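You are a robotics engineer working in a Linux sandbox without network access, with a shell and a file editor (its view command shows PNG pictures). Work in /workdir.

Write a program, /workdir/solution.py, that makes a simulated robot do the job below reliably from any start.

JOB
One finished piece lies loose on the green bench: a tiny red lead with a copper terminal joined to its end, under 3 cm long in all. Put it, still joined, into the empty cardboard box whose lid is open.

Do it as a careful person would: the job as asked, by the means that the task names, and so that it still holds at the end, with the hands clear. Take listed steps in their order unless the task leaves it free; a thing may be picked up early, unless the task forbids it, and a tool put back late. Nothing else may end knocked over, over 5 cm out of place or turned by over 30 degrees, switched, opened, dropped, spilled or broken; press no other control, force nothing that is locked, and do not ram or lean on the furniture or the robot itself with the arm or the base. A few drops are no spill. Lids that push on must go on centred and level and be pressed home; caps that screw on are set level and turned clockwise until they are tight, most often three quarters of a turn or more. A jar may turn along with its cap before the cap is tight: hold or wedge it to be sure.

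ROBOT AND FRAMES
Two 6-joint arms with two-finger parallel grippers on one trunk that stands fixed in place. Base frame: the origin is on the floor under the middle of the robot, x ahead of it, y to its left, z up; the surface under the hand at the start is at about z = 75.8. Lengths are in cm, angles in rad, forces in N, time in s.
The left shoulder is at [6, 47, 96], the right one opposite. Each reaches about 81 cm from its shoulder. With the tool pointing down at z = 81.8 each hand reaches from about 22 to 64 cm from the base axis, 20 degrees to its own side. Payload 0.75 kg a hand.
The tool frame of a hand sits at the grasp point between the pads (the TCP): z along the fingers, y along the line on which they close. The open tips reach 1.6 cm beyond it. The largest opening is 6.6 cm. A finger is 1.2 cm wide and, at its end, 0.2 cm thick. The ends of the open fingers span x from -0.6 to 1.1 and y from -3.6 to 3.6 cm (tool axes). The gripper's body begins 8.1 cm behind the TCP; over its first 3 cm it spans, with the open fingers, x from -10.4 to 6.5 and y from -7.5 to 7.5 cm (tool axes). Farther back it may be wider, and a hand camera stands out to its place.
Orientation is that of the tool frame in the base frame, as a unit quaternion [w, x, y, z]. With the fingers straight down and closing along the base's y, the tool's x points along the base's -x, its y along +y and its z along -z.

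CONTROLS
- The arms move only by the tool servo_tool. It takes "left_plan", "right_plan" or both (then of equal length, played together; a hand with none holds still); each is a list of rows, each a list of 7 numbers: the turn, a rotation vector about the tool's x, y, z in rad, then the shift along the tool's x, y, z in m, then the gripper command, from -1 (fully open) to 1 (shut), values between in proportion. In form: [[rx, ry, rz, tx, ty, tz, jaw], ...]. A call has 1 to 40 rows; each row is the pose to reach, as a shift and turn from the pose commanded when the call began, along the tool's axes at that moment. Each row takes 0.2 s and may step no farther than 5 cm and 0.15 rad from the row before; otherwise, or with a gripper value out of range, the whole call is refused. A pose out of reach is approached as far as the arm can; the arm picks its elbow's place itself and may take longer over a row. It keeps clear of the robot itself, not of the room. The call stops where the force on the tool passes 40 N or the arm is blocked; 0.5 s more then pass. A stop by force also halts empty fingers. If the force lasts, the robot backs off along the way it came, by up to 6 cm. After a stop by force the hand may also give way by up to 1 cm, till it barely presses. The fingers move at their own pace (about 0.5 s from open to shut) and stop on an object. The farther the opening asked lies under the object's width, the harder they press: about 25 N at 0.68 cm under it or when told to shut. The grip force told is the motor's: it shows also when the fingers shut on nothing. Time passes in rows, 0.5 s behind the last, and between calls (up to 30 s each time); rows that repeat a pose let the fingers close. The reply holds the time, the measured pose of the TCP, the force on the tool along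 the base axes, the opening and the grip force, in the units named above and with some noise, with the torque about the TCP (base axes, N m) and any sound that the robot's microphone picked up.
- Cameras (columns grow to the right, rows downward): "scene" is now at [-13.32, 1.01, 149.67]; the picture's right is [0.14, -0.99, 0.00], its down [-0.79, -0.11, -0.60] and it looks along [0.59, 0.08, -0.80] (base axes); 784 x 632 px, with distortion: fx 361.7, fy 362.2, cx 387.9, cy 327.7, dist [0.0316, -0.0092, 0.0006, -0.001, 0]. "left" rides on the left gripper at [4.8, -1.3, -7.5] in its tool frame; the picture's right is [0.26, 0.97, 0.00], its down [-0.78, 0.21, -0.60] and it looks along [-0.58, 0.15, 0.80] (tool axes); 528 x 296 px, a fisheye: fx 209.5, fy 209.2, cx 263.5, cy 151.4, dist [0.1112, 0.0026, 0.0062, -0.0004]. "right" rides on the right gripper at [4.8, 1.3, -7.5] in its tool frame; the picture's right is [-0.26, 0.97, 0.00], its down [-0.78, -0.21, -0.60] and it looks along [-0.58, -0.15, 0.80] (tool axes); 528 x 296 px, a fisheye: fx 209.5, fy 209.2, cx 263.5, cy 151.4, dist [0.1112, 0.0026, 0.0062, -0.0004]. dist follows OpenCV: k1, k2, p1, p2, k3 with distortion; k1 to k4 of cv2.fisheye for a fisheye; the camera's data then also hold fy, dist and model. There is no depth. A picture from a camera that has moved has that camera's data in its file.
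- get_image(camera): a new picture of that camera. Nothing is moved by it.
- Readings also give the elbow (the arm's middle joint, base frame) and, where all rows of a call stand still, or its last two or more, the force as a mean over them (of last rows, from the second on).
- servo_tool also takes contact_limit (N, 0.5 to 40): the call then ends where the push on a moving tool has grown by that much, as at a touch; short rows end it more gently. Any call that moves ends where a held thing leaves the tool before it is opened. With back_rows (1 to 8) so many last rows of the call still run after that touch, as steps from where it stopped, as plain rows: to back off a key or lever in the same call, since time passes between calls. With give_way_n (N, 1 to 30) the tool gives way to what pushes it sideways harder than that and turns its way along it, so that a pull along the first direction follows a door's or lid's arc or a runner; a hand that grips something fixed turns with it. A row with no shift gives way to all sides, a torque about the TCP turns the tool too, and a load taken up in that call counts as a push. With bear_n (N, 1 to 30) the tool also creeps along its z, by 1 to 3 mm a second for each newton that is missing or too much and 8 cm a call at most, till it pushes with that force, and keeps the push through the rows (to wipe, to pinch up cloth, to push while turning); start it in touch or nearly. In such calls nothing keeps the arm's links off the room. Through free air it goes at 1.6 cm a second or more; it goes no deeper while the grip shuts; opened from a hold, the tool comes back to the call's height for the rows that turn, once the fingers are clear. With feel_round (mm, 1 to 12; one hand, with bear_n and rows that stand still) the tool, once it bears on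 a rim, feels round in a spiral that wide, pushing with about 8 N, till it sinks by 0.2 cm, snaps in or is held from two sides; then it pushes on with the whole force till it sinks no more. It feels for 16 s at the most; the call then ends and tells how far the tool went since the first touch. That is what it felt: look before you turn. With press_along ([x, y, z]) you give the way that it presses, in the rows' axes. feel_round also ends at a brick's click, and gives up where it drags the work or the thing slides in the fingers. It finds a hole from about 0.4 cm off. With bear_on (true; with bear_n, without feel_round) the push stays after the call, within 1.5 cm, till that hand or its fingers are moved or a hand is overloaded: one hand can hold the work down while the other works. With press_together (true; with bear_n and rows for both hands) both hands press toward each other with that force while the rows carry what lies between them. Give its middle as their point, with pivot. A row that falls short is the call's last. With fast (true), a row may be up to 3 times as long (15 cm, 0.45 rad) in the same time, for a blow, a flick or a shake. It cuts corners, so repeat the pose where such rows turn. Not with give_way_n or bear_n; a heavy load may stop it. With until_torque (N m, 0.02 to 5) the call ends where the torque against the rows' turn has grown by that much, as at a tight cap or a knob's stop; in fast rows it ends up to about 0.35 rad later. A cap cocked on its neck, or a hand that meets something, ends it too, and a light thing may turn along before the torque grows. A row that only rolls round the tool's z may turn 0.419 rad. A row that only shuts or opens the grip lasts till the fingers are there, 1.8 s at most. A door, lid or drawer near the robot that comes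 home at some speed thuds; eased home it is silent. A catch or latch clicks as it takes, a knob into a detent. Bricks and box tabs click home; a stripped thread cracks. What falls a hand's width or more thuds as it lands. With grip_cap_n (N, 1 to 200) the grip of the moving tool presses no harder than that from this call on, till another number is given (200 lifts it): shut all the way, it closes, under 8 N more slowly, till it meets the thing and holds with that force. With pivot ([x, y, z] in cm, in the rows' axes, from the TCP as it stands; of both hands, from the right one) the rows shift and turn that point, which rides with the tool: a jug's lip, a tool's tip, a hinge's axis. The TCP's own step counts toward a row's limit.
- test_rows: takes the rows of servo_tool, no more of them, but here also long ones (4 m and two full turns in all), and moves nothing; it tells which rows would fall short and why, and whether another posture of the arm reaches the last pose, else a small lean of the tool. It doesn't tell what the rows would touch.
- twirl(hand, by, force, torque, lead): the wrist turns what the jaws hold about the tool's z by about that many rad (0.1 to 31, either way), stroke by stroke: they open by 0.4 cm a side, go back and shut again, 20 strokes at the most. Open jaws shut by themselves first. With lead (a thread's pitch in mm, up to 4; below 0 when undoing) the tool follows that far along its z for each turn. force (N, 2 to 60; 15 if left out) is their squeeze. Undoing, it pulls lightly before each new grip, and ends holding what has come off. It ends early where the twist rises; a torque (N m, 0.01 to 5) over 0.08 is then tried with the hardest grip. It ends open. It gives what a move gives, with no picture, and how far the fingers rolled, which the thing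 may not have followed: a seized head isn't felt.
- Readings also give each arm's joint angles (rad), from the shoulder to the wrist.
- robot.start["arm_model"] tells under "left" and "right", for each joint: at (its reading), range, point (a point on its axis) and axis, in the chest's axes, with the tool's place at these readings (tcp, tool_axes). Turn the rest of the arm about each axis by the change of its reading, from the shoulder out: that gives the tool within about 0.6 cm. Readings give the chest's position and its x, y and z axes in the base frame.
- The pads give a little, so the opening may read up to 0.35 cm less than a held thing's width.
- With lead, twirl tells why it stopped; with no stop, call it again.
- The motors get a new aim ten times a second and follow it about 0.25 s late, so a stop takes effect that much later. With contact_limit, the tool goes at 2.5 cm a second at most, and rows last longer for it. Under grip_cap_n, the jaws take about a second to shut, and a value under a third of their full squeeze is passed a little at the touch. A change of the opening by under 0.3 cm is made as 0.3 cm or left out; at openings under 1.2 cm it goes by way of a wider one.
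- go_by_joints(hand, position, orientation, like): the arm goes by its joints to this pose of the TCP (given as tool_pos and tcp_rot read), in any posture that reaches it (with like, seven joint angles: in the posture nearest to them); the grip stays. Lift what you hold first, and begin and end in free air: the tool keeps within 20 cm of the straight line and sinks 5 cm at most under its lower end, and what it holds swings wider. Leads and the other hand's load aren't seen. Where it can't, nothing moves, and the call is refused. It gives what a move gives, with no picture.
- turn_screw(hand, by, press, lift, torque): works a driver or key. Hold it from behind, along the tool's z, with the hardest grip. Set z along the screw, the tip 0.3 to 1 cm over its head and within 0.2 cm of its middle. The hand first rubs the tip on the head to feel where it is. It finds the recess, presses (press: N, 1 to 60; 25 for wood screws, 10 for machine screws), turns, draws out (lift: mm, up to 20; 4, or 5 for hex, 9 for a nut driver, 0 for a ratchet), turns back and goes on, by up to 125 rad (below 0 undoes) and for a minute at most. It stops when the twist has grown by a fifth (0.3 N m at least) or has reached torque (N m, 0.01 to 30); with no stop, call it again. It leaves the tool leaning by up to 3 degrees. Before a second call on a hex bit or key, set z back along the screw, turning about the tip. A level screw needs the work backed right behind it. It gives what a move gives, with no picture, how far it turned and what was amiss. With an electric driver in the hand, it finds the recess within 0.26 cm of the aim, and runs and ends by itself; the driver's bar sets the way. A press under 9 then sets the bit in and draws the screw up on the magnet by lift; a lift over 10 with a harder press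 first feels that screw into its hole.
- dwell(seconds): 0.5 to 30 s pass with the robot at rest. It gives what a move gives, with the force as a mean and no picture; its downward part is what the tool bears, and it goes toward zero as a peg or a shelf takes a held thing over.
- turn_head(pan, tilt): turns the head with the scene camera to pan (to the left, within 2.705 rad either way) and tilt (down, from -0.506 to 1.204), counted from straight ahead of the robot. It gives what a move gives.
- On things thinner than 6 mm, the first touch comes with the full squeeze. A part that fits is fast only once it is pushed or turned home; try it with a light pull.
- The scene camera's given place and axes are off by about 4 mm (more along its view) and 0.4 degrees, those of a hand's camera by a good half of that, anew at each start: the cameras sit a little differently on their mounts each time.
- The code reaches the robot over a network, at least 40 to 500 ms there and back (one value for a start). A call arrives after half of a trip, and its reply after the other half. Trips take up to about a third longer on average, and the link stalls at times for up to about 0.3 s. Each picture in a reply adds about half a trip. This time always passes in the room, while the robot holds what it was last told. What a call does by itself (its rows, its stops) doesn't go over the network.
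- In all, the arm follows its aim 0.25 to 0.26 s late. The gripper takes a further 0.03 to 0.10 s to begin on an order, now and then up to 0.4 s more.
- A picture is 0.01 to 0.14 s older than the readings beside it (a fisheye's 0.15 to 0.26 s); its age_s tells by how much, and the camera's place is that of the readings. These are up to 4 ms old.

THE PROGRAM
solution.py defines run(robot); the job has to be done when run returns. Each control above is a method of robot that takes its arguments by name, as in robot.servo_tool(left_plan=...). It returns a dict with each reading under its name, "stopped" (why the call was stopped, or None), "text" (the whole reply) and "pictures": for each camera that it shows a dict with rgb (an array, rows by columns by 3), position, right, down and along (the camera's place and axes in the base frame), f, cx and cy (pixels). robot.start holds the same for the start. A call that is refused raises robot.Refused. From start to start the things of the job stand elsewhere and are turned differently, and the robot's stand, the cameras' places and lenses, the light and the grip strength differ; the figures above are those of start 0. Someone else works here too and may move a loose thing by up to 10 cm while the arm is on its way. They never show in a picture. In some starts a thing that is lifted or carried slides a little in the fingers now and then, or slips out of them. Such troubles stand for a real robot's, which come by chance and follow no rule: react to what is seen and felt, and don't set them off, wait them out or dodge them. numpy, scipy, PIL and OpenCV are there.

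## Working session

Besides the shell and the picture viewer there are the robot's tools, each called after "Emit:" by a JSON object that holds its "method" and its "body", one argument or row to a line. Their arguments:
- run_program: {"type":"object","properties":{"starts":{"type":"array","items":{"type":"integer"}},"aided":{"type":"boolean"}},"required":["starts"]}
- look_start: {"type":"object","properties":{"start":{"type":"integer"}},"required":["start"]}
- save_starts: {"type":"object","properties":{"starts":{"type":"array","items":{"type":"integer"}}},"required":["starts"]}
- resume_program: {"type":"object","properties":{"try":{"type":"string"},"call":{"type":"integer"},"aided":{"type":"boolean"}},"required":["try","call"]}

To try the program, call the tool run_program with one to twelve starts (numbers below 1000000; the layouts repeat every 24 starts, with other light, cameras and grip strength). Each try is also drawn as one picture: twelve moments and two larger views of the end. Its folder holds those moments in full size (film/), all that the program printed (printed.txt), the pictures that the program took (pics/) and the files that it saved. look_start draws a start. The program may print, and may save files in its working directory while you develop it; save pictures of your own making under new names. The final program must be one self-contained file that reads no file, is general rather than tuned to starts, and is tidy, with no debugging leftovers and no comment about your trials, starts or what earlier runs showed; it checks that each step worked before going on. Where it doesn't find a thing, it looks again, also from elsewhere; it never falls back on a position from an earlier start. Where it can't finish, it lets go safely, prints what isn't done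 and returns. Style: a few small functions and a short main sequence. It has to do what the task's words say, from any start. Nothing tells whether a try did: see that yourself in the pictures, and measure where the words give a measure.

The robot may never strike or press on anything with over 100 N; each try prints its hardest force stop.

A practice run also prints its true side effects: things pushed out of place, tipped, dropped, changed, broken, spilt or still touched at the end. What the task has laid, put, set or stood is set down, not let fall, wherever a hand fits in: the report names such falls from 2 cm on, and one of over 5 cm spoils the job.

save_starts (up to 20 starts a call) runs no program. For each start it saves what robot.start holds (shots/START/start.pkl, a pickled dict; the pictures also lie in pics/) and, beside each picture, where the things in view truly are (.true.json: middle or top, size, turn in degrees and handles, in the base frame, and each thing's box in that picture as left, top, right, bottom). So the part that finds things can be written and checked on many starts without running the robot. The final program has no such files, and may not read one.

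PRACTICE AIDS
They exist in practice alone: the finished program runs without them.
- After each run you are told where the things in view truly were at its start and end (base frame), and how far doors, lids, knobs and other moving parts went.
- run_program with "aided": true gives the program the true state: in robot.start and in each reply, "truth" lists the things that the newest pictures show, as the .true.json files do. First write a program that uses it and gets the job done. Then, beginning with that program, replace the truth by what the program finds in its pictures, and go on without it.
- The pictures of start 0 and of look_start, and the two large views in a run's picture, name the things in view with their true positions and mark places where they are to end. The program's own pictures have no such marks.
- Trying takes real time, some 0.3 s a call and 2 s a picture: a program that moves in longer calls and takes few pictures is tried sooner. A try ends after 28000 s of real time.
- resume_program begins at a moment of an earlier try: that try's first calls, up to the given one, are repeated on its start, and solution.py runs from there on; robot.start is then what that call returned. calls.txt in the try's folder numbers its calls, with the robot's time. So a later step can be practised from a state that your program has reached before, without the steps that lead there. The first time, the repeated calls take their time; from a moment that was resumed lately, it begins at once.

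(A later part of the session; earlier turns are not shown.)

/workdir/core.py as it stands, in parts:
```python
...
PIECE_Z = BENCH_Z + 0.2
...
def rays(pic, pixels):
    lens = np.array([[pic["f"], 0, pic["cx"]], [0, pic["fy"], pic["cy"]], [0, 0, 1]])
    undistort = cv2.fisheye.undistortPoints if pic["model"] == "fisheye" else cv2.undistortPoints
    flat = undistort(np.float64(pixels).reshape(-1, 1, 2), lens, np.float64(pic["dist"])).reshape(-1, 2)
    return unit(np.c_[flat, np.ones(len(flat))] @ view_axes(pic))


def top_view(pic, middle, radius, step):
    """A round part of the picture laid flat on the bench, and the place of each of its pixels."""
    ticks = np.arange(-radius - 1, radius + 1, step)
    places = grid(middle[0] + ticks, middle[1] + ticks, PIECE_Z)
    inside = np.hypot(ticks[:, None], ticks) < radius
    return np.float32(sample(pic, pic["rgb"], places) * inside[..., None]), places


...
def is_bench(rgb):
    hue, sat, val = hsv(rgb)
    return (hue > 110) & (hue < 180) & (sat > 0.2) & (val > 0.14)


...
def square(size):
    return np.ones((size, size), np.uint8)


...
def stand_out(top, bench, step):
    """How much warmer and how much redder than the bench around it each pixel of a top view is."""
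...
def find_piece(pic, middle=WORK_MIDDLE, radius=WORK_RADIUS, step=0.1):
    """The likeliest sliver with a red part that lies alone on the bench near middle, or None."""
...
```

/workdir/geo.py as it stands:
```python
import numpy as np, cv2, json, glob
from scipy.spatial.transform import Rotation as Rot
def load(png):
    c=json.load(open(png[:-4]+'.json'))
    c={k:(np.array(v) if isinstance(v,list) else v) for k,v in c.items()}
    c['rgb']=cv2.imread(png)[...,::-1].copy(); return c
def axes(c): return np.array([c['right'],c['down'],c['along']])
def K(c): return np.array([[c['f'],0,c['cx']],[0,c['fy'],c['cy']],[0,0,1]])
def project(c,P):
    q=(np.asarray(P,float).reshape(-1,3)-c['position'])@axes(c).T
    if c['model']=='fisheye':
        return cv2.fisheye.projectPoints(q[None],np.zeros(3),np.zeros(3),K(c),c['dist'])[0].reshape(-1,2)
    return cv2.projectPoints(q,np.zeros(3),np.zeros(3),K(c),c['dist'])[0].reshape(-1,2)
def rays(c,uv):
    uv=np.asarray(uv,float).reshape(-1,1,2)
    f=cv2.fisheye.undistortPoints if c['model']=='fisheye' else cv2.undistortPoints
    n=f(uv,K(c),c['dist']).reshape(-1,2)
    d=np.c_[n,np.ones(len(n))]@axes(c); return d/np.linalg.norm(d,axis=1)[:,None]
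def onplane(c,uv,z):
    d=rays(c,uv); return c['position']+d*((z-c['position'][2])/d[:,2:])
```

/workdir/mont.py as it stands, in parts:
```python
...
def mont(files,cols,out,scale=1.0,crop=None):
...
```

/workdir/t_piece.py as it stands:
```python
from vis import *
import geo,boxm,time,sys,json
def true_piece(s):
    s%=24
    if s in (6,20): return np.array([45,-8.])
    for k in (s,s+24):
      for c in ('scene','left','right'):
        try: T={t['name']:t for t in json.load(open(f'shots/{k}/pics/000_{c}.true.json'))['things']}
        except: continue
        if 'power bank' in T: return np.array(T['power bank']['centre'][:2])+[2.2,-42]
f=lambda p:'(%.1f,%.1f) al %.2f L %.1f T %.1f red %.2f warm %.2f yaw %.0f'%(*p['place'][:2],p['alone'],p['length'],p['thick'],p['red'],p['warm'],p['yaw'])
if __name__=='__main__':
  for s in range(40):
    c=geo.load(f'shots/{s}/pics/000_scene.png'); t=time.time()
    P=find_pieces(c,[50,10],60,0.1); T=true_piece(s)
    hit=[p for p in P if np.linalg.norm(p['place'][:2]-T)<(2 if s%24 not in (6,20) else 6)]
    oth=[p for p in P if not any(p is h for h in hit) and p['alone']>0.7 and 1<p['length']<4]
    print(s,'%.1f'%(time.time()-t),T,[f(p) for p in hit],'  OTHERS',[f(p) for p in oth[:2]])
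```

```bash
cd /workdir && cat core.py | sed -n 420,900p
```

```text
            return False
        self.error, self.doubt = error, doubt
        return True


# ---------------------------------------------------------------- planning

def box_shell(box):
    """Points on the walls and the lid of the box."""
    across, along = np.linspace(-HALF_WIDTH, HALF_WIDTH, 10), np.linspace(-HALF_LENGTH, HALF_LENGTH, 16)
    heights, up_lid = [2.5, 4.5, RIM], np.linspace(1, LID_LENGTH, 15)
    walls = np.r_[lattice(across[[0, -1]], along, heights), lattice(across, along[[0, -1]], heights)]
    lid = np.r_[lattice(across[::3], up_lid, [0]), lattice(across, [LID_LENGTH], [0, FLAP])]
    return from_box(box, np.r_[walls, from_lid(lid)])


def clearance(poses, gap, points):
    """Room between the points and the hand as it comes in along its fingers to each pose."""
    x, y, z = np.moveaxis(np.float32((points - poses[:, None, :3]) @ hand_axes(poses)), -1, 0)
    y, taper = np.abs(y), 0.4 * np.clip(-z, 0, 6.2)
    parts = [(np.abs(x) - 0.6 - taper, y - gap / 2 - 0.25 - taper, z)]
    parts += [(np.maximum(low - x, x - high), y - half, 1.3 * (z + behind)) for low, high, half, behind in HAND_BLOCKS]
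    room = [np.linalg.norm(np.maximum(part, 0), axis=0) + np.minimum(np.max(part, 0), 0) for part in parts]
    return np.min(room, axis=(0, 2))


def crowding(room, wanted):
    return 1.5 * np.maximum(wanted - room, 0) ** 2 / wanted + 4 * np.maximum(0.7 - room, 0)


def strain(arm, poses):
    """The cost of stretching, rolling and leaning the arm to each pose."""
    wrist = arm.wrist(poses)
    excess = (length(wrist) - FULL_REACH, 10 * (np.abs(poses[:, 3] - bearing(wrist)) - MAX_ROLL),
              20 * (length(poses[:, 4:]) - MAX_LEAN))
    return 8 * np.maximum(excess, 0).sum(0) + 0.2 * np.maximum(length(wrist) - EASY_REACH, 0) ** 2


def best_pose(arm, low, high, cost):
    """The cheapest pose between two places that the arm can take, and its cost, by a narrowing search."""
    yaw_now, ahead, groups = arm.pose()[3], bearing(low - SHOULDERS[arm.side]), np.arange(10)
    low, high = np.r_[low, ahead - MAX_ROLL, -MAX_LEAN, -MAX_LEAN], np.r_[high, ahead + MAX_ROLL, MAX_LEAN, MAX_LEAN]
    random = np.random.default_rng(0)
    poses = random.uniform(low, high, (len(groups), 150, 6))
    poses[..., 3] = np.linspace(low[3], high[3], len(groups))[:, None]
    for scatter in np.geomspace(0.12, 0.003, 30):
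        flat = poses.reshape(-1, 6)
        costs = (cost(flat) + strain(arm, flat) + 0.12 * np.abs(flat[:, 3] - yaw_now)).reshape(len(groups), -1)
        best = poses[groups, costs.argmin(1)]
        poses = np.clip(best[:, None] + scatter * (high - low) * random.normal(size=(len(groups), 40, 6)), low, high)
        poses[:, 0] = best
    return best[costs.min(1).argmin()], costs.min()


def along_piece(piece, distance):
    return np.r_[piece.place[:2], BENCH_Z] + distance * yaw_turn(piece.yaw)[:, 0]


def plan_grasp(arm, piece, box):
    """Pose and cost for taking the piece by the free half of its sleeve, which puts no load on the joint."""
    shell, spot = box_shell(box), along_piece(piece, GRIP_AT)

    def cost(poses):
        askew, lean, axes = wrap(poses[:, 3] - piece.yaw, np.pi), length(poses[:, 4:]), hand_axes(poses)
        # The corners of the tips that lie over the sleeve have to be the lowest, or they ride over it.
        raised = np.maximum(axes[:, :, 2] @ yaw_turn(piece.yaw)[:, 0] + 0.1, 0)
        return (crowding(clearance(poses, GRASP_GAP, shell), 3.0) + 10 * askew ** 2 + 2 * lean + 8 * lean ** 2
                + 10 * raised + 40 * raised ** 2 + 50 * axes[:, 2, 1] ** 2)

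    return best_pose(arm, spot, spot, cost)


def plan_release(arm, box):
    """Pose and cost for letting go on the floor of the box, or as low over it as the hand fits."""
    shell, lowest = box_shell(box), FLOOR + 0.3

    def cost(poses):
        spot, lean = to_box(box, poses[:, :3]), length(poses[:, 4:])
        stray = np.maximum(np.abs(spot[:, :2]) - [HALF_WIDTH - 2.2, HALF_LENGTH - 3.0], 0).sum(1)
        fall = spot[:, 2] - lowest
        return (crowding(clearance(poses, RELEASE_GAP, shell), 2.0) + 10 * stray + 1.5 * fall + 0.5 * fall ** 2
                + lean + 2 * lean ** 2 + 0.05 * length(spot[:, :2]))

    return best_pose(arm, from_box(box, [0, 0, lowest]) - [5, 5, 0], from_box(box, [0, 0, lowest + 3]) + [5, 5, 0], cost)


def choose_arms(arms, piece, box):
    """The arm that picks the piece up and the arm that can put it in the box; None if there are none."""
    grasps, releases = [plan_grasp(arm, piece, box)[1] for arm in arms], [plan_release(arm, box)[1] for arm in arms]
    costs = np.add.outer(grasps, releases) + RELAY_COST * (1 - np.eye(2))
    picker, packer = np.unravel_index(costs.argmin(), costs.shape)
    return (arms[picker], arms[packer]) if max(grasps[picker], releases[packer]) < HOPELESS else None


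def free_spot(pic, box):
    """A bare place on the bench, away from the box, that both arms reach as easily as may be."""
    top, places = top_view(pic, WORK_MIDDLE, WORK_RADIUS, 1.0)
    bare = cv2.distanceTransform(np.uint8(is_bench(top)), cv2.DIST_L2, 3)
    off_box = length(places[:, :, None, :2] - box_shell(box)[:, :2]).min(-1)
    stretch = np.max([length(places - shoulder) for shoulder in SHOULDERS.values()], 0)
    cost = stretch - 10 * np.minimum(bare, 4.5) - 2 * np.minimum(off_box, 8)
    return places.reshape(-1, 3)[cost.argmin()]


# ---------------------------------------------------------------- steps

def withdraw(arm, z=CARRY_Z):
    """Draw the hand back along its fingers, unless it is about that high already."""
    pose = arm.pose()
    return pose[2] > z - 1.5 or (arm.unload() and arm.move(arm.at_height(pose, z), step=2.0))


def park(arm):
    """Take the hand up and to its own side, out of the scene camera's way."""
    home = np.array([23.0, 0.87 * SHOULDERS[arm.side][1], BENCH_Z + 30, 0, 0, 0])
    arm.gap = 0 if arm.holds() else min(arm.gap, GRASP_GAP) or RELEASE_GAP
    for _ in range(3):
        if length(arm.pose()[:3] - home[:3]) > 6 and withdraw(arm):
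            arm.move(home, step=4.0, rest=0)


def survey(robot, box):
    """The box and the piece on the bench as the head sees them; None for what it doesn't."""
    seen = piece = None
    for pan, tilt in HEAD_POSES:
        robot.turn_head(pan=pan, tilt=tilt)
        pic = picture(robot, "scene")
        seen, piece = find_box(pic, box) or seen, find_piece(pic) or piece
        if seen and piece:
            break
    return seen, piece


def search_by_hand(arms, find):
    """Look down on the bench from many places, till find sees its thing in a picture."""
    for arm in arms:
        arm.gap = FULL_GAP
        for x in (28.0, 40.0, 52.0):
            lookout = np.array([x, 0.3 * SHOULDERS[arm.side][1], BENCH_Z + 24, 0, 0, 0])
            arm.move(arm.at_height(lookout, lookout[2], EASY_REACH))
            found = find(arm.look())
            if found:
                break
        park(arm)
        if found:
            return found
    return None


def still_there(robot, piece, box):
    """False if the head sees the piece or the box in a new place."""
    pic = picture(robot, "scene")
    piece_now, box_now = find_piece(pic, piece.place, 14) or piece, find_box(pic, box) or box
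    return length(piece_now.place - piece.place) < 1 and length(box_shell(box_now) - box_shell(box)).max() < 2


def touch_bench(arm, pose):
    """Rest the fingertips lightly on the bench and take the hand's height from that. False if that fails."""
    if not arm.move(pose, rest=10, bear_n=TOUCH_N):
        return False
    slope = np.abs(hand_axes(arm.pose())[2])
    offset = BENCH_Z + 0.5 * slope[0] + arm.gap / 2 * slope[1] - arm.read_hand()[0][2]
    return arm.learn(lambda error: (error[5:] - offset) / 0.1)


def close_in(arm, piece, grasp):
    """From above the piece, rest the fingertips on the bench at either side of its sleeve."""
    for height, within in ((3.5, 0.5), (1.0, 0.25)):
        if not (arm.settle(grasp, height, within) and arm.align_to_piece(piece)):
            return False
    pose = arm.at_height(grasp, arm.pose()[2])
    for _ in range(6):
        piece = touch_bench(arm, pose) and find_piece(arm.look(), piece.place, 4, 0.04)
        if not piece:
            return False
        pose = arm.pose()
        miss = (along_piece(piece, GRIP_AT) - pose[:3]) * [1, 1, 0]
        if np.all(np.abs(miss @ yaw_turn(piece.yaw))[:2] < [0.17, 0.4]):
            return True
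        pose[:3] += miss
    return False


def pick(arm, piece, box):
    """Come down on the piece by sight, grip it and lift it. False if that didn't work."""
    arm.gap = GRASP_GAP
    for height in (CARRY_Z - BENCH_Z, 11.0, 7.5):
        grasp, _ = plan_grasp(arm, piece, box)
        piece = arm.settle(grasp, height, 1.0) and still_there(arm.robot, piece, box) and arm.align_to_piece(piece)
        if not piece:
            return False
    if not close_in(arm, piece, grasp):
        return False
    arm.move(arm.pose(), rest=4, then_gap=0, bear_n=TOUCH_N, grip_cap_n=GRIP_N)
    return arm.holds() and withdraw(arm) and arm.holds()


def let_go(arm, pose):
    """Lower the piece to a pose, open the fingers and draw them back. False if it didn't get there."""
    height = pose[2] - BENCH_Z
    if not arm.settle(pose, height + 2, 0.4):
        return False
    for _ in range(3):
        if arm.pose()[2] > pose[2] + 0.3 and not arm.move(arm.at_height(pose, pose[2]), step=0.7):
            return False
    if not arm.holds():
        return False
    arm.move(arm.pose(), rest=0, then_gap=RELEASE_GAP)
    return True


def hover_over_box(arm, box):
    """Bring the hand over the box by sight. The pose for letting go, or None if that didn't work."""
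    for height, within in ((CARRY_Z - BENCH_Z, 1.5), (RIM + 6, 0.8)):
        release, _ = plan_release(arm, box)
        if not (arm.settle(release, height, within) and arm.align_to_box(box)):
            return None
    return release


def put_in_box(arm, box):
    """Set the held piece down in the box. False if the fingers didn't open there."""
    release = hover_over_box(arm, box)
    return (release is not None and arm.settle(release, RIM + 1.5, 0.4) and arm.align_to_box(box)
            and arm.settle(release, RIM - 1, 0.4) and let_go(arm, release))


def put_on_bench(arm, box):
    """Set the held piece down where either arm can take it up again."""
    park(arm)
    spot = Piece(free_spot(picture(arm.robot, "scene"), box), 0.0)
    pose, _ = plan_grasp(arm, spot, box)
    for _ in range(2):
        if arm.holds() and arm.settle(pose, CARRY_Z - BENCH_Z, 1.5):
            let_go(arm, pose + [0, 0, 0.3, 0, 0, 0])


def deliver(arm, box):
    """Take the held piece to the box, wherever that stands by now. True if it is then seen inside."""
    for _ in range(3):
        box = find_box(picture(arm.robot, "scene"), box) or box
        if not arm.holds() or plan_release(arm, box)[1] > HOPELESS:
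            break
        if put_in_box(arm, box):
            return seen_in_box(arm, box, (9.0, 17.0))
        park(arm)
    return False


def seen_in_box(arm, box, heights):
    for height in heights:
        withdraw(arm, BENCH_Z + height)
        if shows_piece_inside(arm.look(), box):
            return True
    return False


def look_into_box(arms, box):
    arm = min(arms, key=lambda arm: plan_release(arm, box)[1])
    seen = hover_over_box(arm, box) is not None and seen_in_box(arm, box, (12.0, 18.0))
    park(arm)
    return seen


def pack_piece(robot, arms):
    """Do the job, starting over after each mishap. What went wrong in the end, or None."""
    box = None
    for _ in range(6):
        for arm in arms:
            park(arm)
        box, piece = survey(robot, box)
        box = box or search_by_hand(arms, find_box)
        if not box:
            return "the open box was not found"
        if not piece and look_into_box(arms, box):
            return None
        piece = piece or search_by_hand(arms, find_piece)
        if not piece:
            return "the piece was not found"
        chosen = choose_arms(arms, piece, box)
        if not chosen:
            return "the piece or the box is out of reach"
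        picker, packer = chosen
        if pick(picker, piece, box) and picker is packer and deliver(packer, box):
            return None
        if picker.holds():
            put_on_bench(picker, box)
    return "it could not be picked up and carried there"


def run(robot):
    arms = [Arm(robot, side) for side in SHOULDERS]
    problem = pack_piece(robot, arms)
    for arm in arms:
        park(arm)
    print(f"Not done: the piece is not in the box; {problem}." if problem else "The piece lies in the box.")
```

```bash
cd /workdir && cat debug_tail.py; cat v_log.py; cat t_calls.py; cat v_exp.py; cat mont.py; ls; ls runs
```

```text
# ================================================================ debug wrapper
import functools, pickle
np.set_printoptions(suppress=True, precision=2, linewidth=200)
_N = [0]; _LOG = []; _LINES = []
def _p(*a): _LINES.append(' '.join(str(x) for x in a))
def _f(v):
    if isinstance(v, Box): return 'Box(%.2f,%.2f,%.1f)' % (v.x, v.y, np.degrees(v.yaw))
    if isinstance(v, Piece): return 'Piece(%.2f,%.2f,yaw %.0f)' % (*v.place[:2], np.degrees(v.yaw))
    if isinstance(v, Arm): return v.side
    if isinstance(v, np.ndarray) and v.shape == (6,): return str(np.r_[v[:3], np.degrees(v[3:]).round(1)])
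    if isinstance(v, (list, tuple)): return '[' + ', '.join(_f(x) for x in v[:5]) + ']'
    if isinstance(v, dict): return 'pic'
    if isinstance(v, float): return '%.2f' % v
    if isinstance(v, _Proxy) or callable(v): return ''
    return str(v)
_LOUD = ('pick', 'deliver', 'put_in_box', 'put_on_bench', 'survey', 'look_into_box', 'search_by_hand', 'choose_arms')
_QUIET = ('pick', 'deliver', 'put_in_box', 'choose_arms')
def _trace(f, extra=None):
    @functools.wraps(f)
    def g(*a, **k):
        r = f(*a, **k)
        _p('#%d %s(%s) -> %s %s' % (_N[0], f.__name__ + ''.join('_' + x for x in k if x.endswith('_n')), ', '.join(_f(x) for x in a), _f(r), extra(*a) if extra else ''))
        if (f.__name__ in _LOUD and not (r and f.__name__ in _QUIET)) or (f.__name__ in ('align_to_piece', 'align_to_box', 'settle', 'still_there', 'touch_bench', 'shows_piece_inside') and not r): print(_LINES[-1][:110])
        if f.__name__ == 'shows_piece_inside': _LOG.append((_N[0], 'inside', a[0], tuple(a[1]), r))
        return r
    return g
class _Proxy:
    def __init__(s, r): s.r = r; s.start = r.start; s.Refused = r.Refused; s.last = None
    def __getattr__(s, n):
        def call(**k):
            try: r = getattr(s.r, n)(**k)
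            except s.Refused as e: print('REFUSED', e); raise
            _N[0] += 1
            if r.get('truth'):
                t = [(x['name'].split()[-1], x['centre'], x.get('yaw') if x['name'] == 'packing box' else '') for x in r['truth'] if x['name'] in ('joined copper terminal', 'joined red lead', 'packing box')]
                if n == 'get_image' and t != s.last: _p('      truth', t); s.last = t
            if n == 'get_image': _LOG.append((_N[0], k['camera'], r['pictures'][k['camera']], r.get('truth'), s.__dict__.get('rd')))
            elif 'time' in r: s.rd = {a: b for a, b in r.items() if a not in ('text', 'pictures', 'truth')}
            if r.get('stopped'): _p('      STOP', r['stopped'][:200]); print('#%d' % _N[0], _LINES[-1][:130])
            snd = [l for l in r['text'].split('\n') if 'sound' in l or 'hear' in l]
            if snd: _p('      SOUND', snd); print(_LINES[-1])
            return r
        return call
_err = lambda a, *_: 'err %s %s sd %s %s' % (np.degrees(a.error[:3]).round(1), a.error[3:], np.degrees(np.sqrt(np.diag(a.doubt))[:3]).round(1), np.sqrt(np.diag(a.doubt))[3:])
Arm.move = _trace(Arm.move, lambda a, g, *_: 'off %s F %s d %.1f gap %s/%s t %s' % (_f(a.pose() - g), a.reading('force'), length(a.wrist(a.pose())), a.reading('finger_gap'), a.reading('grasp_force'), a.readings['time']))
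Arm.settle = _trace(Arm.settle)
for _n in ('align_to_piece', 'align_to_box'): setattr(Arm, _n, _trace(getattr(Arm, _n), _err))
for _n in ('find_box', 'find_piece', 'plan_grasp', 'plan_release', 'shows_piece_inside', 'free_spot', 'still_there', 'let_go', 'close_in') + _LOUD:
    if _n in globals(): globals()[_n] = _trace(globals()[_n])
touch_bench = _trace(touch_bench, _err)
_run = run
def run(robot):
    try: _run(_Proxy(robot))
    finally:
        pickle.dump(_LOG, open('log.pkl', 'wb'))
        open('trace.txt', 'w').write('\n'.join(_LINES) + '\n')
import pickle,sys,cv2,numpy as np
from mont import mont
def show(run,calls,out='v/a.png',scale=3,crop=(190,90,350,230),cols=4):
    L=pickle.load(open(f'runs/{run}/log.pkl','rb'))
    ims=[]
    for n,c,p,t,r in L:
        if n in calls and c in('left','right'):
            im=p['rgb'][...,::-1].copy()
            if crop: im=im[crop[1]:crop[3],crop[0]:crop[2]]
            im=cv2.resize(im,None,fx=scale,fy=scale,interpolation=cv2.INTER_CUBIC)
            cv2.putText(im,f'{run} #{n}',(3,14),0,0.5,(0,255,255),1)
            ims.append(im)
    return ims
import glob,sys,pickle,cv2,numpy as np
def calls_of(run):
    gi=[int(l.split()[0]) for l in open(f'runs/{run}/calls.txt') if 'get_image' in l]
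    files=sorted(f for f in glob.glob(f'runs/{run}/pics/*.png') if '/000_' not in f)
    assert len(gi)==len(files),(len(gi),len(files))
    return list(zip(gi,files))
if __name__=='__main__':
    run=sys.argv[1]
    c=calls_of(run); sig={cv2.imread(f)[::7,::7,::-1].tobytes():n for n,f in c}
    for e in pickle.load(open(f'runs/{run}/log.pkl','rb')):
        print(e[0][:40],[sig.get(np.ascontiguousarray(p['rgb'][::7,::7]).tobytes()) for p in e[6]])
import pickle,cv2,numpy as np,sys
from mont import mont
def ims(run,ks,which=(0,1)):
    L=pickle.load(open(f'runs/{run}/log.pkl','rb')); out=[]
    for k in ks:
        e=L[k]
        for w in which:
            p=e[6][w]; im=p['rgb'][...,::-1]
            im=im[60:180,195:335].copy()
            im=cv2.resize(im,None,fx=2.3,fy=2.3,interpolation=cv2.INTER_CUBIC)
            im=np.uint8(255*(im/255.)**0.7)
            cv2.putText(im,f'{run[4:]} k{k} p{w} {e[7][0]} '+e[0].split('gap ')[-1][:4],(3,14),0,0.5,(0,255,255),1)
            out.append(im)
    return out
import cv2,numpy as np,sys
def mont(files,cols,out,scale=1.0,crop=None):
    ims=[]
    for f in files:
        im=cv2.imread(f) if isinstance(f,str) else f
        if crop: im=im[crop[1]:crop[3],crop[0]:crop[2]]
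        im=cv2.resize(im,None,fx=scale,fy=scale,interpolation=cv2.INTER_CUBIC)
        if isinstance(f,str): cv2.putText(im,f[-32:],(3,14),0,0.45,(0,255,255),1)
        ims.append(im)
    h=max(i.shape[0] for i in ims); w=max(i.shape[1] for i in ims)
    rows=(len(ims)+cols-1)//cols
    M=np.zeros((rows*h,cols*w,3),np.uint8)
    for k,i in enumerate(ims): M[k//cols*h:k//cols*h+i.shape[0],k%cols*w:k%cols*w+i.shape[1]]=i
    cv2.imwrite(out,M)
boxm.py
core.py
core_v1.py
core_v2.py
core_v3.py
debug_tail.py
exp2_tail.py
exp3_tail.py
exp_grip_tail.py
explore_head.py
geo.py
mont.py
part_piece.py
part_plan.py
part_vision.py
pics
plan1.py
runs
shots
solution.py
start0
summ.py
t_box.py
t_calls.py
t_fp.py
t_h.py
t_inbox.py
t_piece.py
t_plan.py
t_scene.py
t_tip.py
v
v_exp.py
v_log.py
vis.py
003_start0
004_start0
005_start0
005_start1
005_start12
006_start0
006_start1
006_start6
007_start11
007_start2
007_start20
007_start3
007_start4
007_start6
008_start11
008_start20
008_start3
009_start0
009_start1
009_start11
009_start3
010_start0
010_start1
010_start12
010_start2
010_start4
010_start6
011_start0
011_start12
011_start13
011_start2
011_start3
011_start6
012_start3
013_start3
014_start3
015_start3
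016_start3
017_start1
017_start11
017_start13
017_start3
017_start6
018_start1
018_start11
018_start13
018_start3
018_start6
019_start1
019_start11
019_start13
019_start3
019_start6
```

```bash
cd /workdir && cat exp3_tail.py; cat plan1.py; echo ------; cat exp2_tail.py; ls runs/011_start0 runs/019_start6; cat runs/011_start0/printed.txt | head -60
```

```text
# ================================================================ grip experiment
import pickle, re
np.set_printoptions(suppress=True, precision=2, linewidth=200)
class _Proxy:
    def __init__(s, r): s.r = r; s.start = r.start; s.Refused = r.Refused; s.sounds = []; s.truth = {}
    def __getattr__(s, n):
        def call(**k):
            r = getattr(s.r, n)(**k)
            for x in r.get('truth') or []:
                s.truth[x['name'].split()[-1]] = x
            s.sounds += [l.replace('heard: ', '') for l in r['text'].split('\n') if 'heard' in l]
            if r.get('stopped'): s.sounds.append('STOP ' + r['stopped'][30:80])
            return r
        return call
    def take(s):
        x, s.sounds = s.sounds, []
        return ','.join(x) or '-'

def run(robot):
    robot = _Proxy(robot)
    arms = [Arm(robot, side) for side in SHOULDERS]
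    seed = int(abs(robot.start['left_tool_pos'][0] * 1000 + robot.start['right_tool_pos'][1] * 100))
    rng = np.random.default_rng(seed + SEED)
    log = []; plan = PLAN(rng); k = 0
    try:
      for attempt in range(4):
        for arm in arms: park(arm)
        box, piece = survey(robot, None)
        if not piece: print('lost'); return
        arm = min(arms, key=lambda a: plan_grasp(a, piece, box)[1] + rng.uniform(0, 1))
        arm.gap = GRASP_GAP
        for height in (17, 11.0, 7.5, 3.5):
            grasp, _ = plan_grasp(arm, piece, box)
            piece = arm.settle(grasp, height, 1.0) and arm.align_to_piece(piece)
            if not piece: break
        while piece and k < len(plan):
            d, steps, lat, skew, dip = plan[k]
            arm.gap = GRASP_GAP
            piece = find_piece(arm.look(), piece.place, 5, 0.04)
            if not piece: break
            grasp, _ = plan_grasp(arm, piece, box)
            dirn = yaw_turn(piece.yaw)
            trial = grasp.copy(); trial[3] += skew; trial[4:] += (dip - hand_axes(grasp)[:, 2] @ -dirn[:, 0]) * dirn[:2, 1]
            if length(arm.wrist(trial)) < 58 and clearance(trial[None], 2, box_shell(box))[0] > 1.8: grasp = trial
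            grasp[:3] = along_piece(piece, d) + lat * dirn[:, 1]
            arm.settle(grasp, 2.5, 0.3)
            piece = find_piece(arm.look(), piece.place, 5, 0.04) or piece
            grasp[:3] = along_piece(piece, d) + lat * dirn[:, 1]
            arm.settle(grasp, 1.0, 0.2); touch_bench(arm, arm.pose())
            p0 = arm.look(); seen = find_piece(p0, piece.place, 5, 0.04) or piece
            pose = arm.pose(); ax = hand_axes(pose)
            off = (pose[:3] - seen.place) @ yaw_turn(seen.yaw)
            s0 = robot.take()
            arm.gap = steps[-1]
            arm.readings = robot.servo_tool(**{arm.side + '_plan': [[0] * 6 + [1 - 2 * g / 6.6] for g in steps]}, grip_cap_n=8)
            s1 = robot.take(); g, f = arm.reading('finger_gap'), arm.reading('grasp_force'); dz = arm.pose()[2] - pose[2]
            p1 = arm.look()
            pose = arm.pose(); arm.unload(); arm.move(arm.at_height(pose, BENCH_Z + 3), step=1.5)
            p2 = arm.look(); z = robot.truth['lead']['centre'][2]; f2 = arm.reading('grasp_force')
            s2 = robot.take()
            for _ in range(2):
                if arm.pose()[2] > BENCH_Z + 0.8: arm.move(arm.at_height(pose, BENCH_Z + 0.5), step=1.0)
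            arm.gap = GRASP_GAP; arm.move(arm.pose(), rest=2)
            s3 = robot.take()
            arm.unload(); arm.move(arm.at_height(pose, BENCH_Z + 3.5), step=1.5)
            p3 = arm.look()
            dist = np.linalg.norm(np.subtract(robot.truth['terminal']['centre'], robot.truth['lead']['centre']))
            line = '%d %s at %.2f/%.2f skew %.0f dip %.0f side %.0f to %.2f gap %.2f F %.0f/%.0f dz %.2f z %.1f |%s|%s|%s|%s' % (k, arm.side[0], off[0], off[1], np.degrees(wrap(pose[3] - seen.yaw)), -np.degrees(ax[:, 2] @ yaw_turn(seen.yaw)[:, 0]), np.degrees(ax[2, 1]), steps[-1], g, f, f2, dz, z, s0, s1, s2, s3)
            print(line); k += 1
            log.append((line, d, off, 0, 0, (s0, s1, s2, s3), [p0, p1, p2, p3], arm.side))
            if abs(dist - 1.1) > 0.3 and z < 78: print('sep', dist)
        if k == len(plan): return
    finally:
        pickle.dump(log, open('log.pkl', 'wb'))

SEED = 2
def PLAN(rng):
    return [(rng.uniform(-0.65, -0.3), (1.15, 0.7, 0, 0, 0), rng.uniform(-0.3, 0.3), rng.uniform(-0.12, 0.12), rng.uniform(0.36, 0.52)) for i in range(12)]
------

# ================================================================ repeated pick experiment
import pickle, re
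np.set_printoptions(suppress=True, precision=2, linewidth=200)
class _Proxy:
    def __init__(s, r): s.r = r; s.start = r.start; s.Refused = r.Refused; s.sounds = []; s.truth = {}; s.zs = []; s.side = 'left'; s.keys = set()
    def __getattr__(s, n):
        def call(**k):
            r = getattr(s.r, n)(**k)
            for x in r.get('truth') or []:
                s.truth[x['name'].split()[-1]] = x
            h = [l.replace('heard: ', '') for l in r['text'].split('\n') if 'heard' in l]
            if h and not s.keys: s.keys = 1; print({a: b for a, b in r.items() if not a.startswith(('left', 'right', 'text', 'truth', 'pic', 'chest'))})
            s.sounds += h
            if r.get('stopped'): s.sounds.append('STOP')
            if 'bear_n' in k: s.zs.append((round(r[s.side + '_tool_pos'][2] - 76, 2), round(r[s.side + '_force'][2])))
            return r
        return call
    def take(s):
        x, s.sounds = s.sounds, []
        return ','.join(x) or '-'

_fp = find_piece; _seen = []
def find_piece(*a, **k):
    r = _fp(*a, **k)
    if len(a) > 2 and a[2] == 4 and r: _seen.append((round(float((ARM.pose()[:3] - r.place) @ yaw_turn(r.yaw)[:, 0] - GRIP_AT), 2), round(float((ARM.pose()[:3] - r.place) @ yaw_turn(r.yaw)[:, 1]), 2))); PICS.append(a[0])
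    return r

def run(robot):
    global ARM, PICS
    robot = _Proxy(robot)
    arms = [Arm(robot, side) for side in SHOULDERS]
    seed = int(abs(robot.start['left_tool_pos'][0] * 1000 + robot.start['right_tool_pos'][1] * 100))
    rng = np.random.default_rng(seed)
    log = []
    try:
        for k in range(CYCLES):
            for arm in arms: park(arm)
            box, piece = survey(robot, None)
            if not piece: print('lost'); break
            costs = [plan_grasp(a, piece, box)[1] for a in arms]
            i = int(np.argmin(np.array(costs) + rng.uniform(0, 2.5, 2)))
            ARM = arm = arms[i]; robot.side = arm.side; robot.zs = []; _seen.clear(); PICS = []
            arm.gap = GRASP_GAP
            for height in (17, 11.0, 7.5):
                grasp, _ = plan_grasp(arm, piece, box)
                piece = arm.settle(grasp, height, 1.0) and arm.align_to_piece(piece)
                if not piece: break
            if not piece: print('moved'); continue
            if not close_in(arm, piece, grasp): print('close_in failed', robot.zs, _seen); continue
            s0 = robot.take()
            pose = arm.pose()
            arm.move(arm.pose(), rest=4, then_gap=0, bear_n=TOUCH_N, grip_cap_n=GRIP_N)
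            s1 = robot.take(); g, f = arm.reading('finger_gap'), arm.reading('grasp_force')
            p1 = arm.look()
            withdraw(arm, BENCH_Z + 5)
            p2 = arm.look(); z = [robot.truth[n]['centre'][2] for n in ('terminal', 'lead')]
            s2 = robot.take()
            if arm.holds():
                down = grasp.copy(); down[2] += 0.6
                turnby = rng.uniform(-0.9, 0.9)
                if abs(down[3] + turnby - bearing(arm.wrist(down))) < MAX_ROLL and clearance(np.array([down + [0, 0, 0, turnby, 0, 0]]), 2, box_shell(box))[0] > 2:
                    down[3] += turnby; down[4:] *= 0.5
                    if length(arm.wrist(down)) > 58: down[4:] *= 2
                let_go(arm, down)
            s3 = robot.take()
            withdraw(arm, BENCH_Z + 5); p3 = arm.look()
            dist = np.linalg.norm(np.subtract(robot.truth['terminal']['centre'], robot.truth['lead']['centre']))
            ax = hand_axes(pose)
            line = '%d %s c%.1f skew %.0f dip %.0f side %.0f touch %s miss %s gap %.2f F %.0f z %s | %s | %s | %s | %s | sep %.2f' % (k, arm.side[0], costs[i], np.degrees(wrap(pose[3] - piece.yaw)), -np.degrees(ax[:, 2] @ yaw_turn(piece.yaw)[:, 0]), np.degrees(ax[2, 1]), robot.zs, _seen, g, f, z, s0, s1, s2, s3, dist)
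            print(line.replace(', ', ' '))
            log.append((line, 0, 0, 0, 0, 0, [PICS[-1], p1, p2, p3], arm.side))
            if abs(dist - 1.13) > 0.25: break
    finally:
        pickle.dump(log, open('log.pkl', 'wb'))
CYCLES = 6
runs/011_start0:
calls.txt
film
film.png
log.pkl
pics
printed.txt
solution.py

runs/019_start6:
calls.txt
film
film.png
log.pkl
pics
printed.txt
solution.py
0 l c0.9 skew 177 dip 11 side -5 touch [(2.04 10) (2.03 9) (2.05 9) (1.98 9)] miss [(-0.14 0.43) (-0.09 0.4) (-0.16 0.38)] gap 0.32 F 15 z [80.4 80.3] | - | - | - | - | sep 1.12
1 r c0.3 skew 179 dip 6 side 0 touch [(1.77 9) (1.77 10)] miss [(-0.17 0.08)] gap 0.29 F 15 z [80.7 80.7] | - | - | - | - | sep 1.11
2 l c0.9 skew 177 dip 12 side -4 touch [(2.05 8) (2.05 10) (2.04 9) (2.07 9) (2.06 8) (1.99 9)] miss [(-0.26 0.35) (-0.26 0.32) (-0.3 0.29) (-0.2 0.11) (-0.06 0.01)] gap 0.25 F 15 z [81.4 80.8] | - | - | - | - | sep 1.12
moved
close_in failed [(1.78, 8)] []
close_in failed [(2.1, 8)] []
```

```bash
cd /workdir && tail -50 runs/011_start0/calls.txt | cut -c1-170; ls runs/011_start0/pics | tail -40
```

```text
93 139.4 s servo_tool
94 141.3 s servo_tool
95 144.1 s servo_tool
96 145.1 s servo_tool
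97 146.5 s servo_tool
98 146.8 s get_image
99 147.9 s servo_tool
100 150.1 s servo_tool
101 153.3 s servo_tool
102 154.6 s turn_head
103 154.8 s get_image
104 160.5 s servo_tool
105 160.8 s get_image
106 162.6 s servo_tool
107 162.9 s get_image
108 164.1 s servo_tool
109 165.9 s servo_tool
110 169.1 s servo_tool
111 170.4 s turn_head
112 170.7 s get_image
113 176.1 s servo_tool
114 176.3 s get_image
115 178.1 s servo_tool
116 178.4 s get_image
117 180.2 s servo_tool
118 180.5 s get_image
119 182.1 s servo_tool
120 182.4 s get_image
121 183.8 s servo_tool
122 184.1 s get_image
123 187.3 s servo_tool
124 187.6 s get_image
125 188.8 s servo_tool
126 191.5 s servo_tool
127 194.6 s servo_tool
128 195.9 s turn_head
129 196.2 s get_image
130 201.9 s servo_tool
131 202.2 s get_image
132 203.9 s servo_tool
133 204.2 s get_image
134 206.0 s servo_tool
135 206.2 s get_image
136 207.8 s servo_tool
137 208.1 s get_image
138 209.5 s servo_tool
139 210.7 s servo_tool
140 211.0 s get_image
141 214.2 s servo_tool
142 214.5 s get_image
109_left.json
109_left.png
112_left.json
112_left.png
120_left.json
120_left.png
126_scene.json
126_scene.png
128_left.json
128_left.png
130_left.json
130_left.png
136_scene.json
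136_scene.png
138_right.json
138_right.png
140_right.json
140_right.png
143_right.json
143_right.png
145_right.json
145_right.png
147_right.json
147_right.png
149_right.json
149_right.png
155_scene.json
155_scene.png
157_left.json
157_left.png
159_left.json
159_left.png
161_left.json
161_left.png
164_left.json
164_left.png
167_left.json
167_left.png
169_left.json
169_left.png
```

```bash
cd /workdir && python -c "
from mont import mont
mont(['runs/011_start0/pics/%s.png'%n for n in ('128_left','130_left','147_right','149_right','167_left','169_left')],2,'v/a.png',1.5)
"
```

```text
(no output)
```

View /workdir/v/a.png

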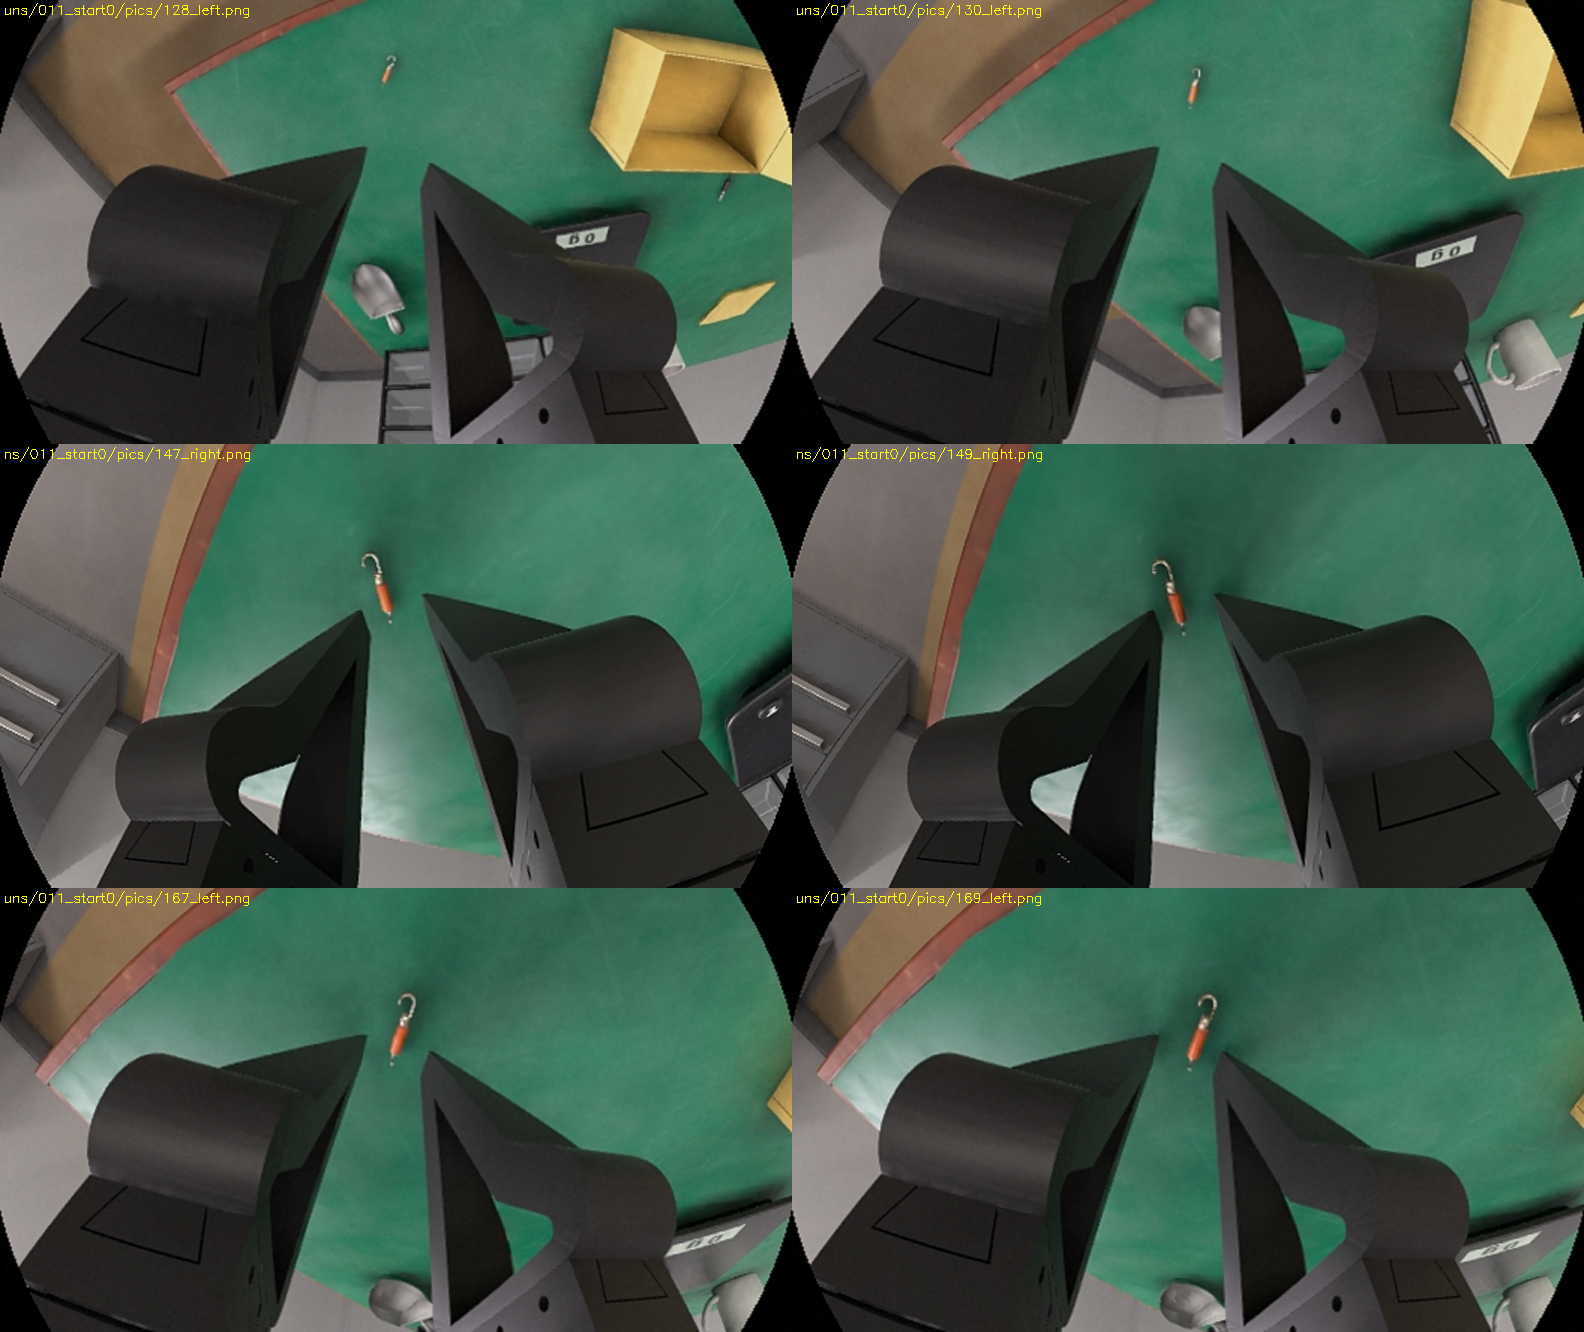

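```bash
cd /workdir && cat runs/011_start0/pics/169_left.json; cat t_fp.py | head -40; cat > t_dbg.py <<'EOF'
import json,sys,cv2,numpy as np
from core import *
def load(f):
    j=json.load(open(f+'.json')); j['rgb']=cv2.imread(f+'.png')[...,::-1].copy()
    for k in ('position','right','down','along'): j[k]=np.array(j[k])
    return j
def blobs(pic,middle,radius,step):
    top, places = top_view(pic, middle, radius, step)
    bench = is_bench(top)
    warm, red = stand_out(top, bench, step)
    b = np.uint8(warm > np.maximum(0.12, 0.3 * cv2.dilate(warm, square(int(0.8 / step)))))
    b = cv2.morphologyEx(b, cv2.MORPH_CLOSE, square(int(0.15 / step) * 2 + 1))
    _, labels, stats, _ = cv2.connectedComponentsWithStats(b)
    out=[]
    for label in range(1,len(stats)):
        blob = labels == label
        if blob.sum()<10: continue
        points, redness = places[blob], red[blob]
        spreads, axes = np.linalg.eigh(np.cov(points[:, :2].T))
        width, size = np.sqrt(12 * np.abs(spreads))
        distance = cv2.distanceTransform(np.uint8(~blob), cv2.DIST_L2, 3) * step
        out.append('area %.2f size %.2f width %.2f red %.3f ring %.2f at %s'%(blob.sum()*step**2,size,width,redness.max(),bench[(distance > 0.4) & (distance < 0.9)].mean(),points.mean(0).round(1)))
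    return out,np.hstack([np.uint8(top)[...,::-1],cv2.cvtColor(b*255,cv2.COLOR_GRAY2BGR),cv2.cvtColor(np.uint8(bench)*255,cv2.COLOR_GRAY2BGR)])
EOF
```

```text
{"position": [32.76, -2.02, 85.09], "right": [0.4042, 0.9072, -0.1169], "down": [0.7152, -0.2338, 0.6586], "along": [0.5702, -0.3499, -0.7433], "f": 209.5, "cx": 263.5, "cy": 151.4, "fy": 209.2, "dist": [0.1112, 0.0026, 0.0062, -0.0004], "model": "fisheye", "age_s": 0.221}from core import *
import geo,boxm,time,glob,sys
from t_piece import true_piece
def find_pieces2(pic, middle, span, step):
    top, places = top_view(pic, middle, span, step)
    bench = is_bench(top)
    share = cv2.GaussianBlur(np.float32(bench), (0, 0), 0.8 / step)
    ground = cv2.GaussianBlur(top * bench[..., None], (0, 0), 0.8 / step) / (share[..., None] + 1e-3)
    excess = cv2.GaussianBlur(top - ground, (0, 0), 0.08 / step) / (ground[..., 1:2] + 20)
    red = excess[..., 0] - excess[..., 1:].mean(-1)
    red2 = np.sum(excess * unit(np.cross(ground + [0, 1, 0], [1, 1, 1])), -1)
    warm = excess[..., 0] * (share > 0.3)
    blobs = np.uint8(warm > np.maximum(0.12, 0.3 * cv2.dilate(warm, square(int(0.8 / step)))))
    blobs = cv2.morphologyEx(blobs, cv2.MORPH_CLOSE, square(int(0.15 / step) * 2 + 1))
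    _, labels, stats, _ = cv2.connectedComponentsWithStats(blobs)
    out=[]
    for label in np.nonzero(np.abs(stats[:, cv2.CC_STAT_AREA] * step ** 2 - 1.5) < 1.2)[0]:
        blob = labels == label
        distance = cv2.distanceTransform(np.uint8(~blob), cv2.DIST_L2, 3) * step
        ring=(distance>0.4)&(distance<0.9)
        points, redness = places[blob], red[blob]
        sizes, axes = np.linalg.eigh(np.cov(points[:, :2].T))
        thickness, length = np.sqrt(12 * np.abs(sizes))
        if 1.3<length<3.6 and thickness<1.3:
            out.append(dict(place=points.mean(0),L=length,T=thickness,red=redness.max(),red2=red2[blob].max(),alone=bench[ring].mean(),pale=(excess[...,0][ring]>0.12).mean(),yaw=np.degrees(bearing(axes[:,1]))%180))
    return sorted(out,key=lambda p:-p['red'])
f=lambda p:'(%.1f,%.1f) al %.2f pale %.2f L %.1f T %.1f red %.2f/%.2f y%.0f'%(*p['place'][:2],p['alone'],p['pale'],p['L'],p['T'],p['red'],p['red2'],p['yaw'])
if __name__=='__main__':
  for s in range(40):
    c=geo.load(f'shots/{s}/pics/000_scene.png'); T=true_piece(s)
    P=find_pieces2(c,boxm.true_box(s),45,0.1)
    hit=[p for p in P if np.linalg.norm(p['place'][:2]-T)<(2 if s%24 not in (6,20) else 7.5)]
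    oth=[p for p in P if not any(p is h for h in hit) and p['pale']<0.15 and p['alone']>0.5]
    print(s,[f(p) for p in hit],'  OTHERS',[f(p) for p in oth[:3]])
  for fn in sorted(glob.glob('runs/003_start0/pics/0[01]*_right.png')):
    print(fn,[f(p) for p in find_pieces2(geo.load(fn),[37.7,-5],7,0.04)])
```

```bash
cd /workdir && cat > t1.py <<'EOF'
from t_dbg import *
from mont import mont
ims=[]
for n in ('128_left','130_left','147_right','149_right','167_left','169_left'):
    p=load('runs/011_start0/pics/'+n)
    # middle: where the ray through the middle-top meets the bench
    r=rays(p,[[263,95 if n>'140' else 50]])[0]; m=p['position']+r*(PIECE_Z-p['position'][2])/r[2]
    o,im=blobs(p,m,4,0.04); print(n,p['position'],o, find_piece(p,m,4,0.04)); ims.append(im)
mont(ims,2,'v/a.png',1.0)
EOF
python t1.py
```

```text
128_left [ 30.23   0.39 101.61] ['area 1.08 size 2.40 width 0.56 red 0.357 ring 1.00 at [34.8 -4.9 76.2]'] Piece(place=array([35.18297366, -5.15341715, 76.2       ]), yaw=np.float64(2.4629859976267365))
130_left [31.4  -0.35 95.81] ['area 0.92 size 2.28 width 0.47 red 0.400 ring 1.00 at [35.6 -4.8 76.2]'] Piece(place=array([35.86381519, -5.08372854, 76.2       ]), yaw=np.float64(2.4325606981974106))
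147_right [32.94 -0.19 85.42] ['area 0.88 size 2.48 width 0.46 red 0.507 ring 0.98 at [36.3 -3.9 76.2]'] Piece(place=array([36.73791881, -4.19182813, 76.2       ]), yaw=np.float64(2.575679861473473))
149_right [33.01 -0.33 84.56] ['area 0.19 size 0.57 width 0.36 red 0.118 ring 0.94 at [35.3 -3.4 76.2]', 'area 0.06 size 0.45 width 0.14 red -0.001 ring 0.50 at [35.4 -6.9 76.2]', 'area 0.57 size 1.57 width 0.35 red 0.570 ring 0.88 at [36.6 -4.1 76.2]'] None
167_left [32.73 -1.65 85.8 ] ['area 0.95 size 2.48 width 0.48 red 0.538 ring 1.00 at [36.4 -4.4 76.2]'] Piece(place=array([36.84570308, -4.6874433 , 76.2       ]), yaw=np.float64(2.4821920267094617))
169_left [32.76 -2.02 85.09] ['area 0.21 size 0.62 width 0.40 red 0.120 ring 0.93 at [35.6 -3.8 76.2]', 'area 0.65 size 1.58 width 0.40 red 0.573 ring 0.93 at [36.8 -4.6 76.2]'] None
```

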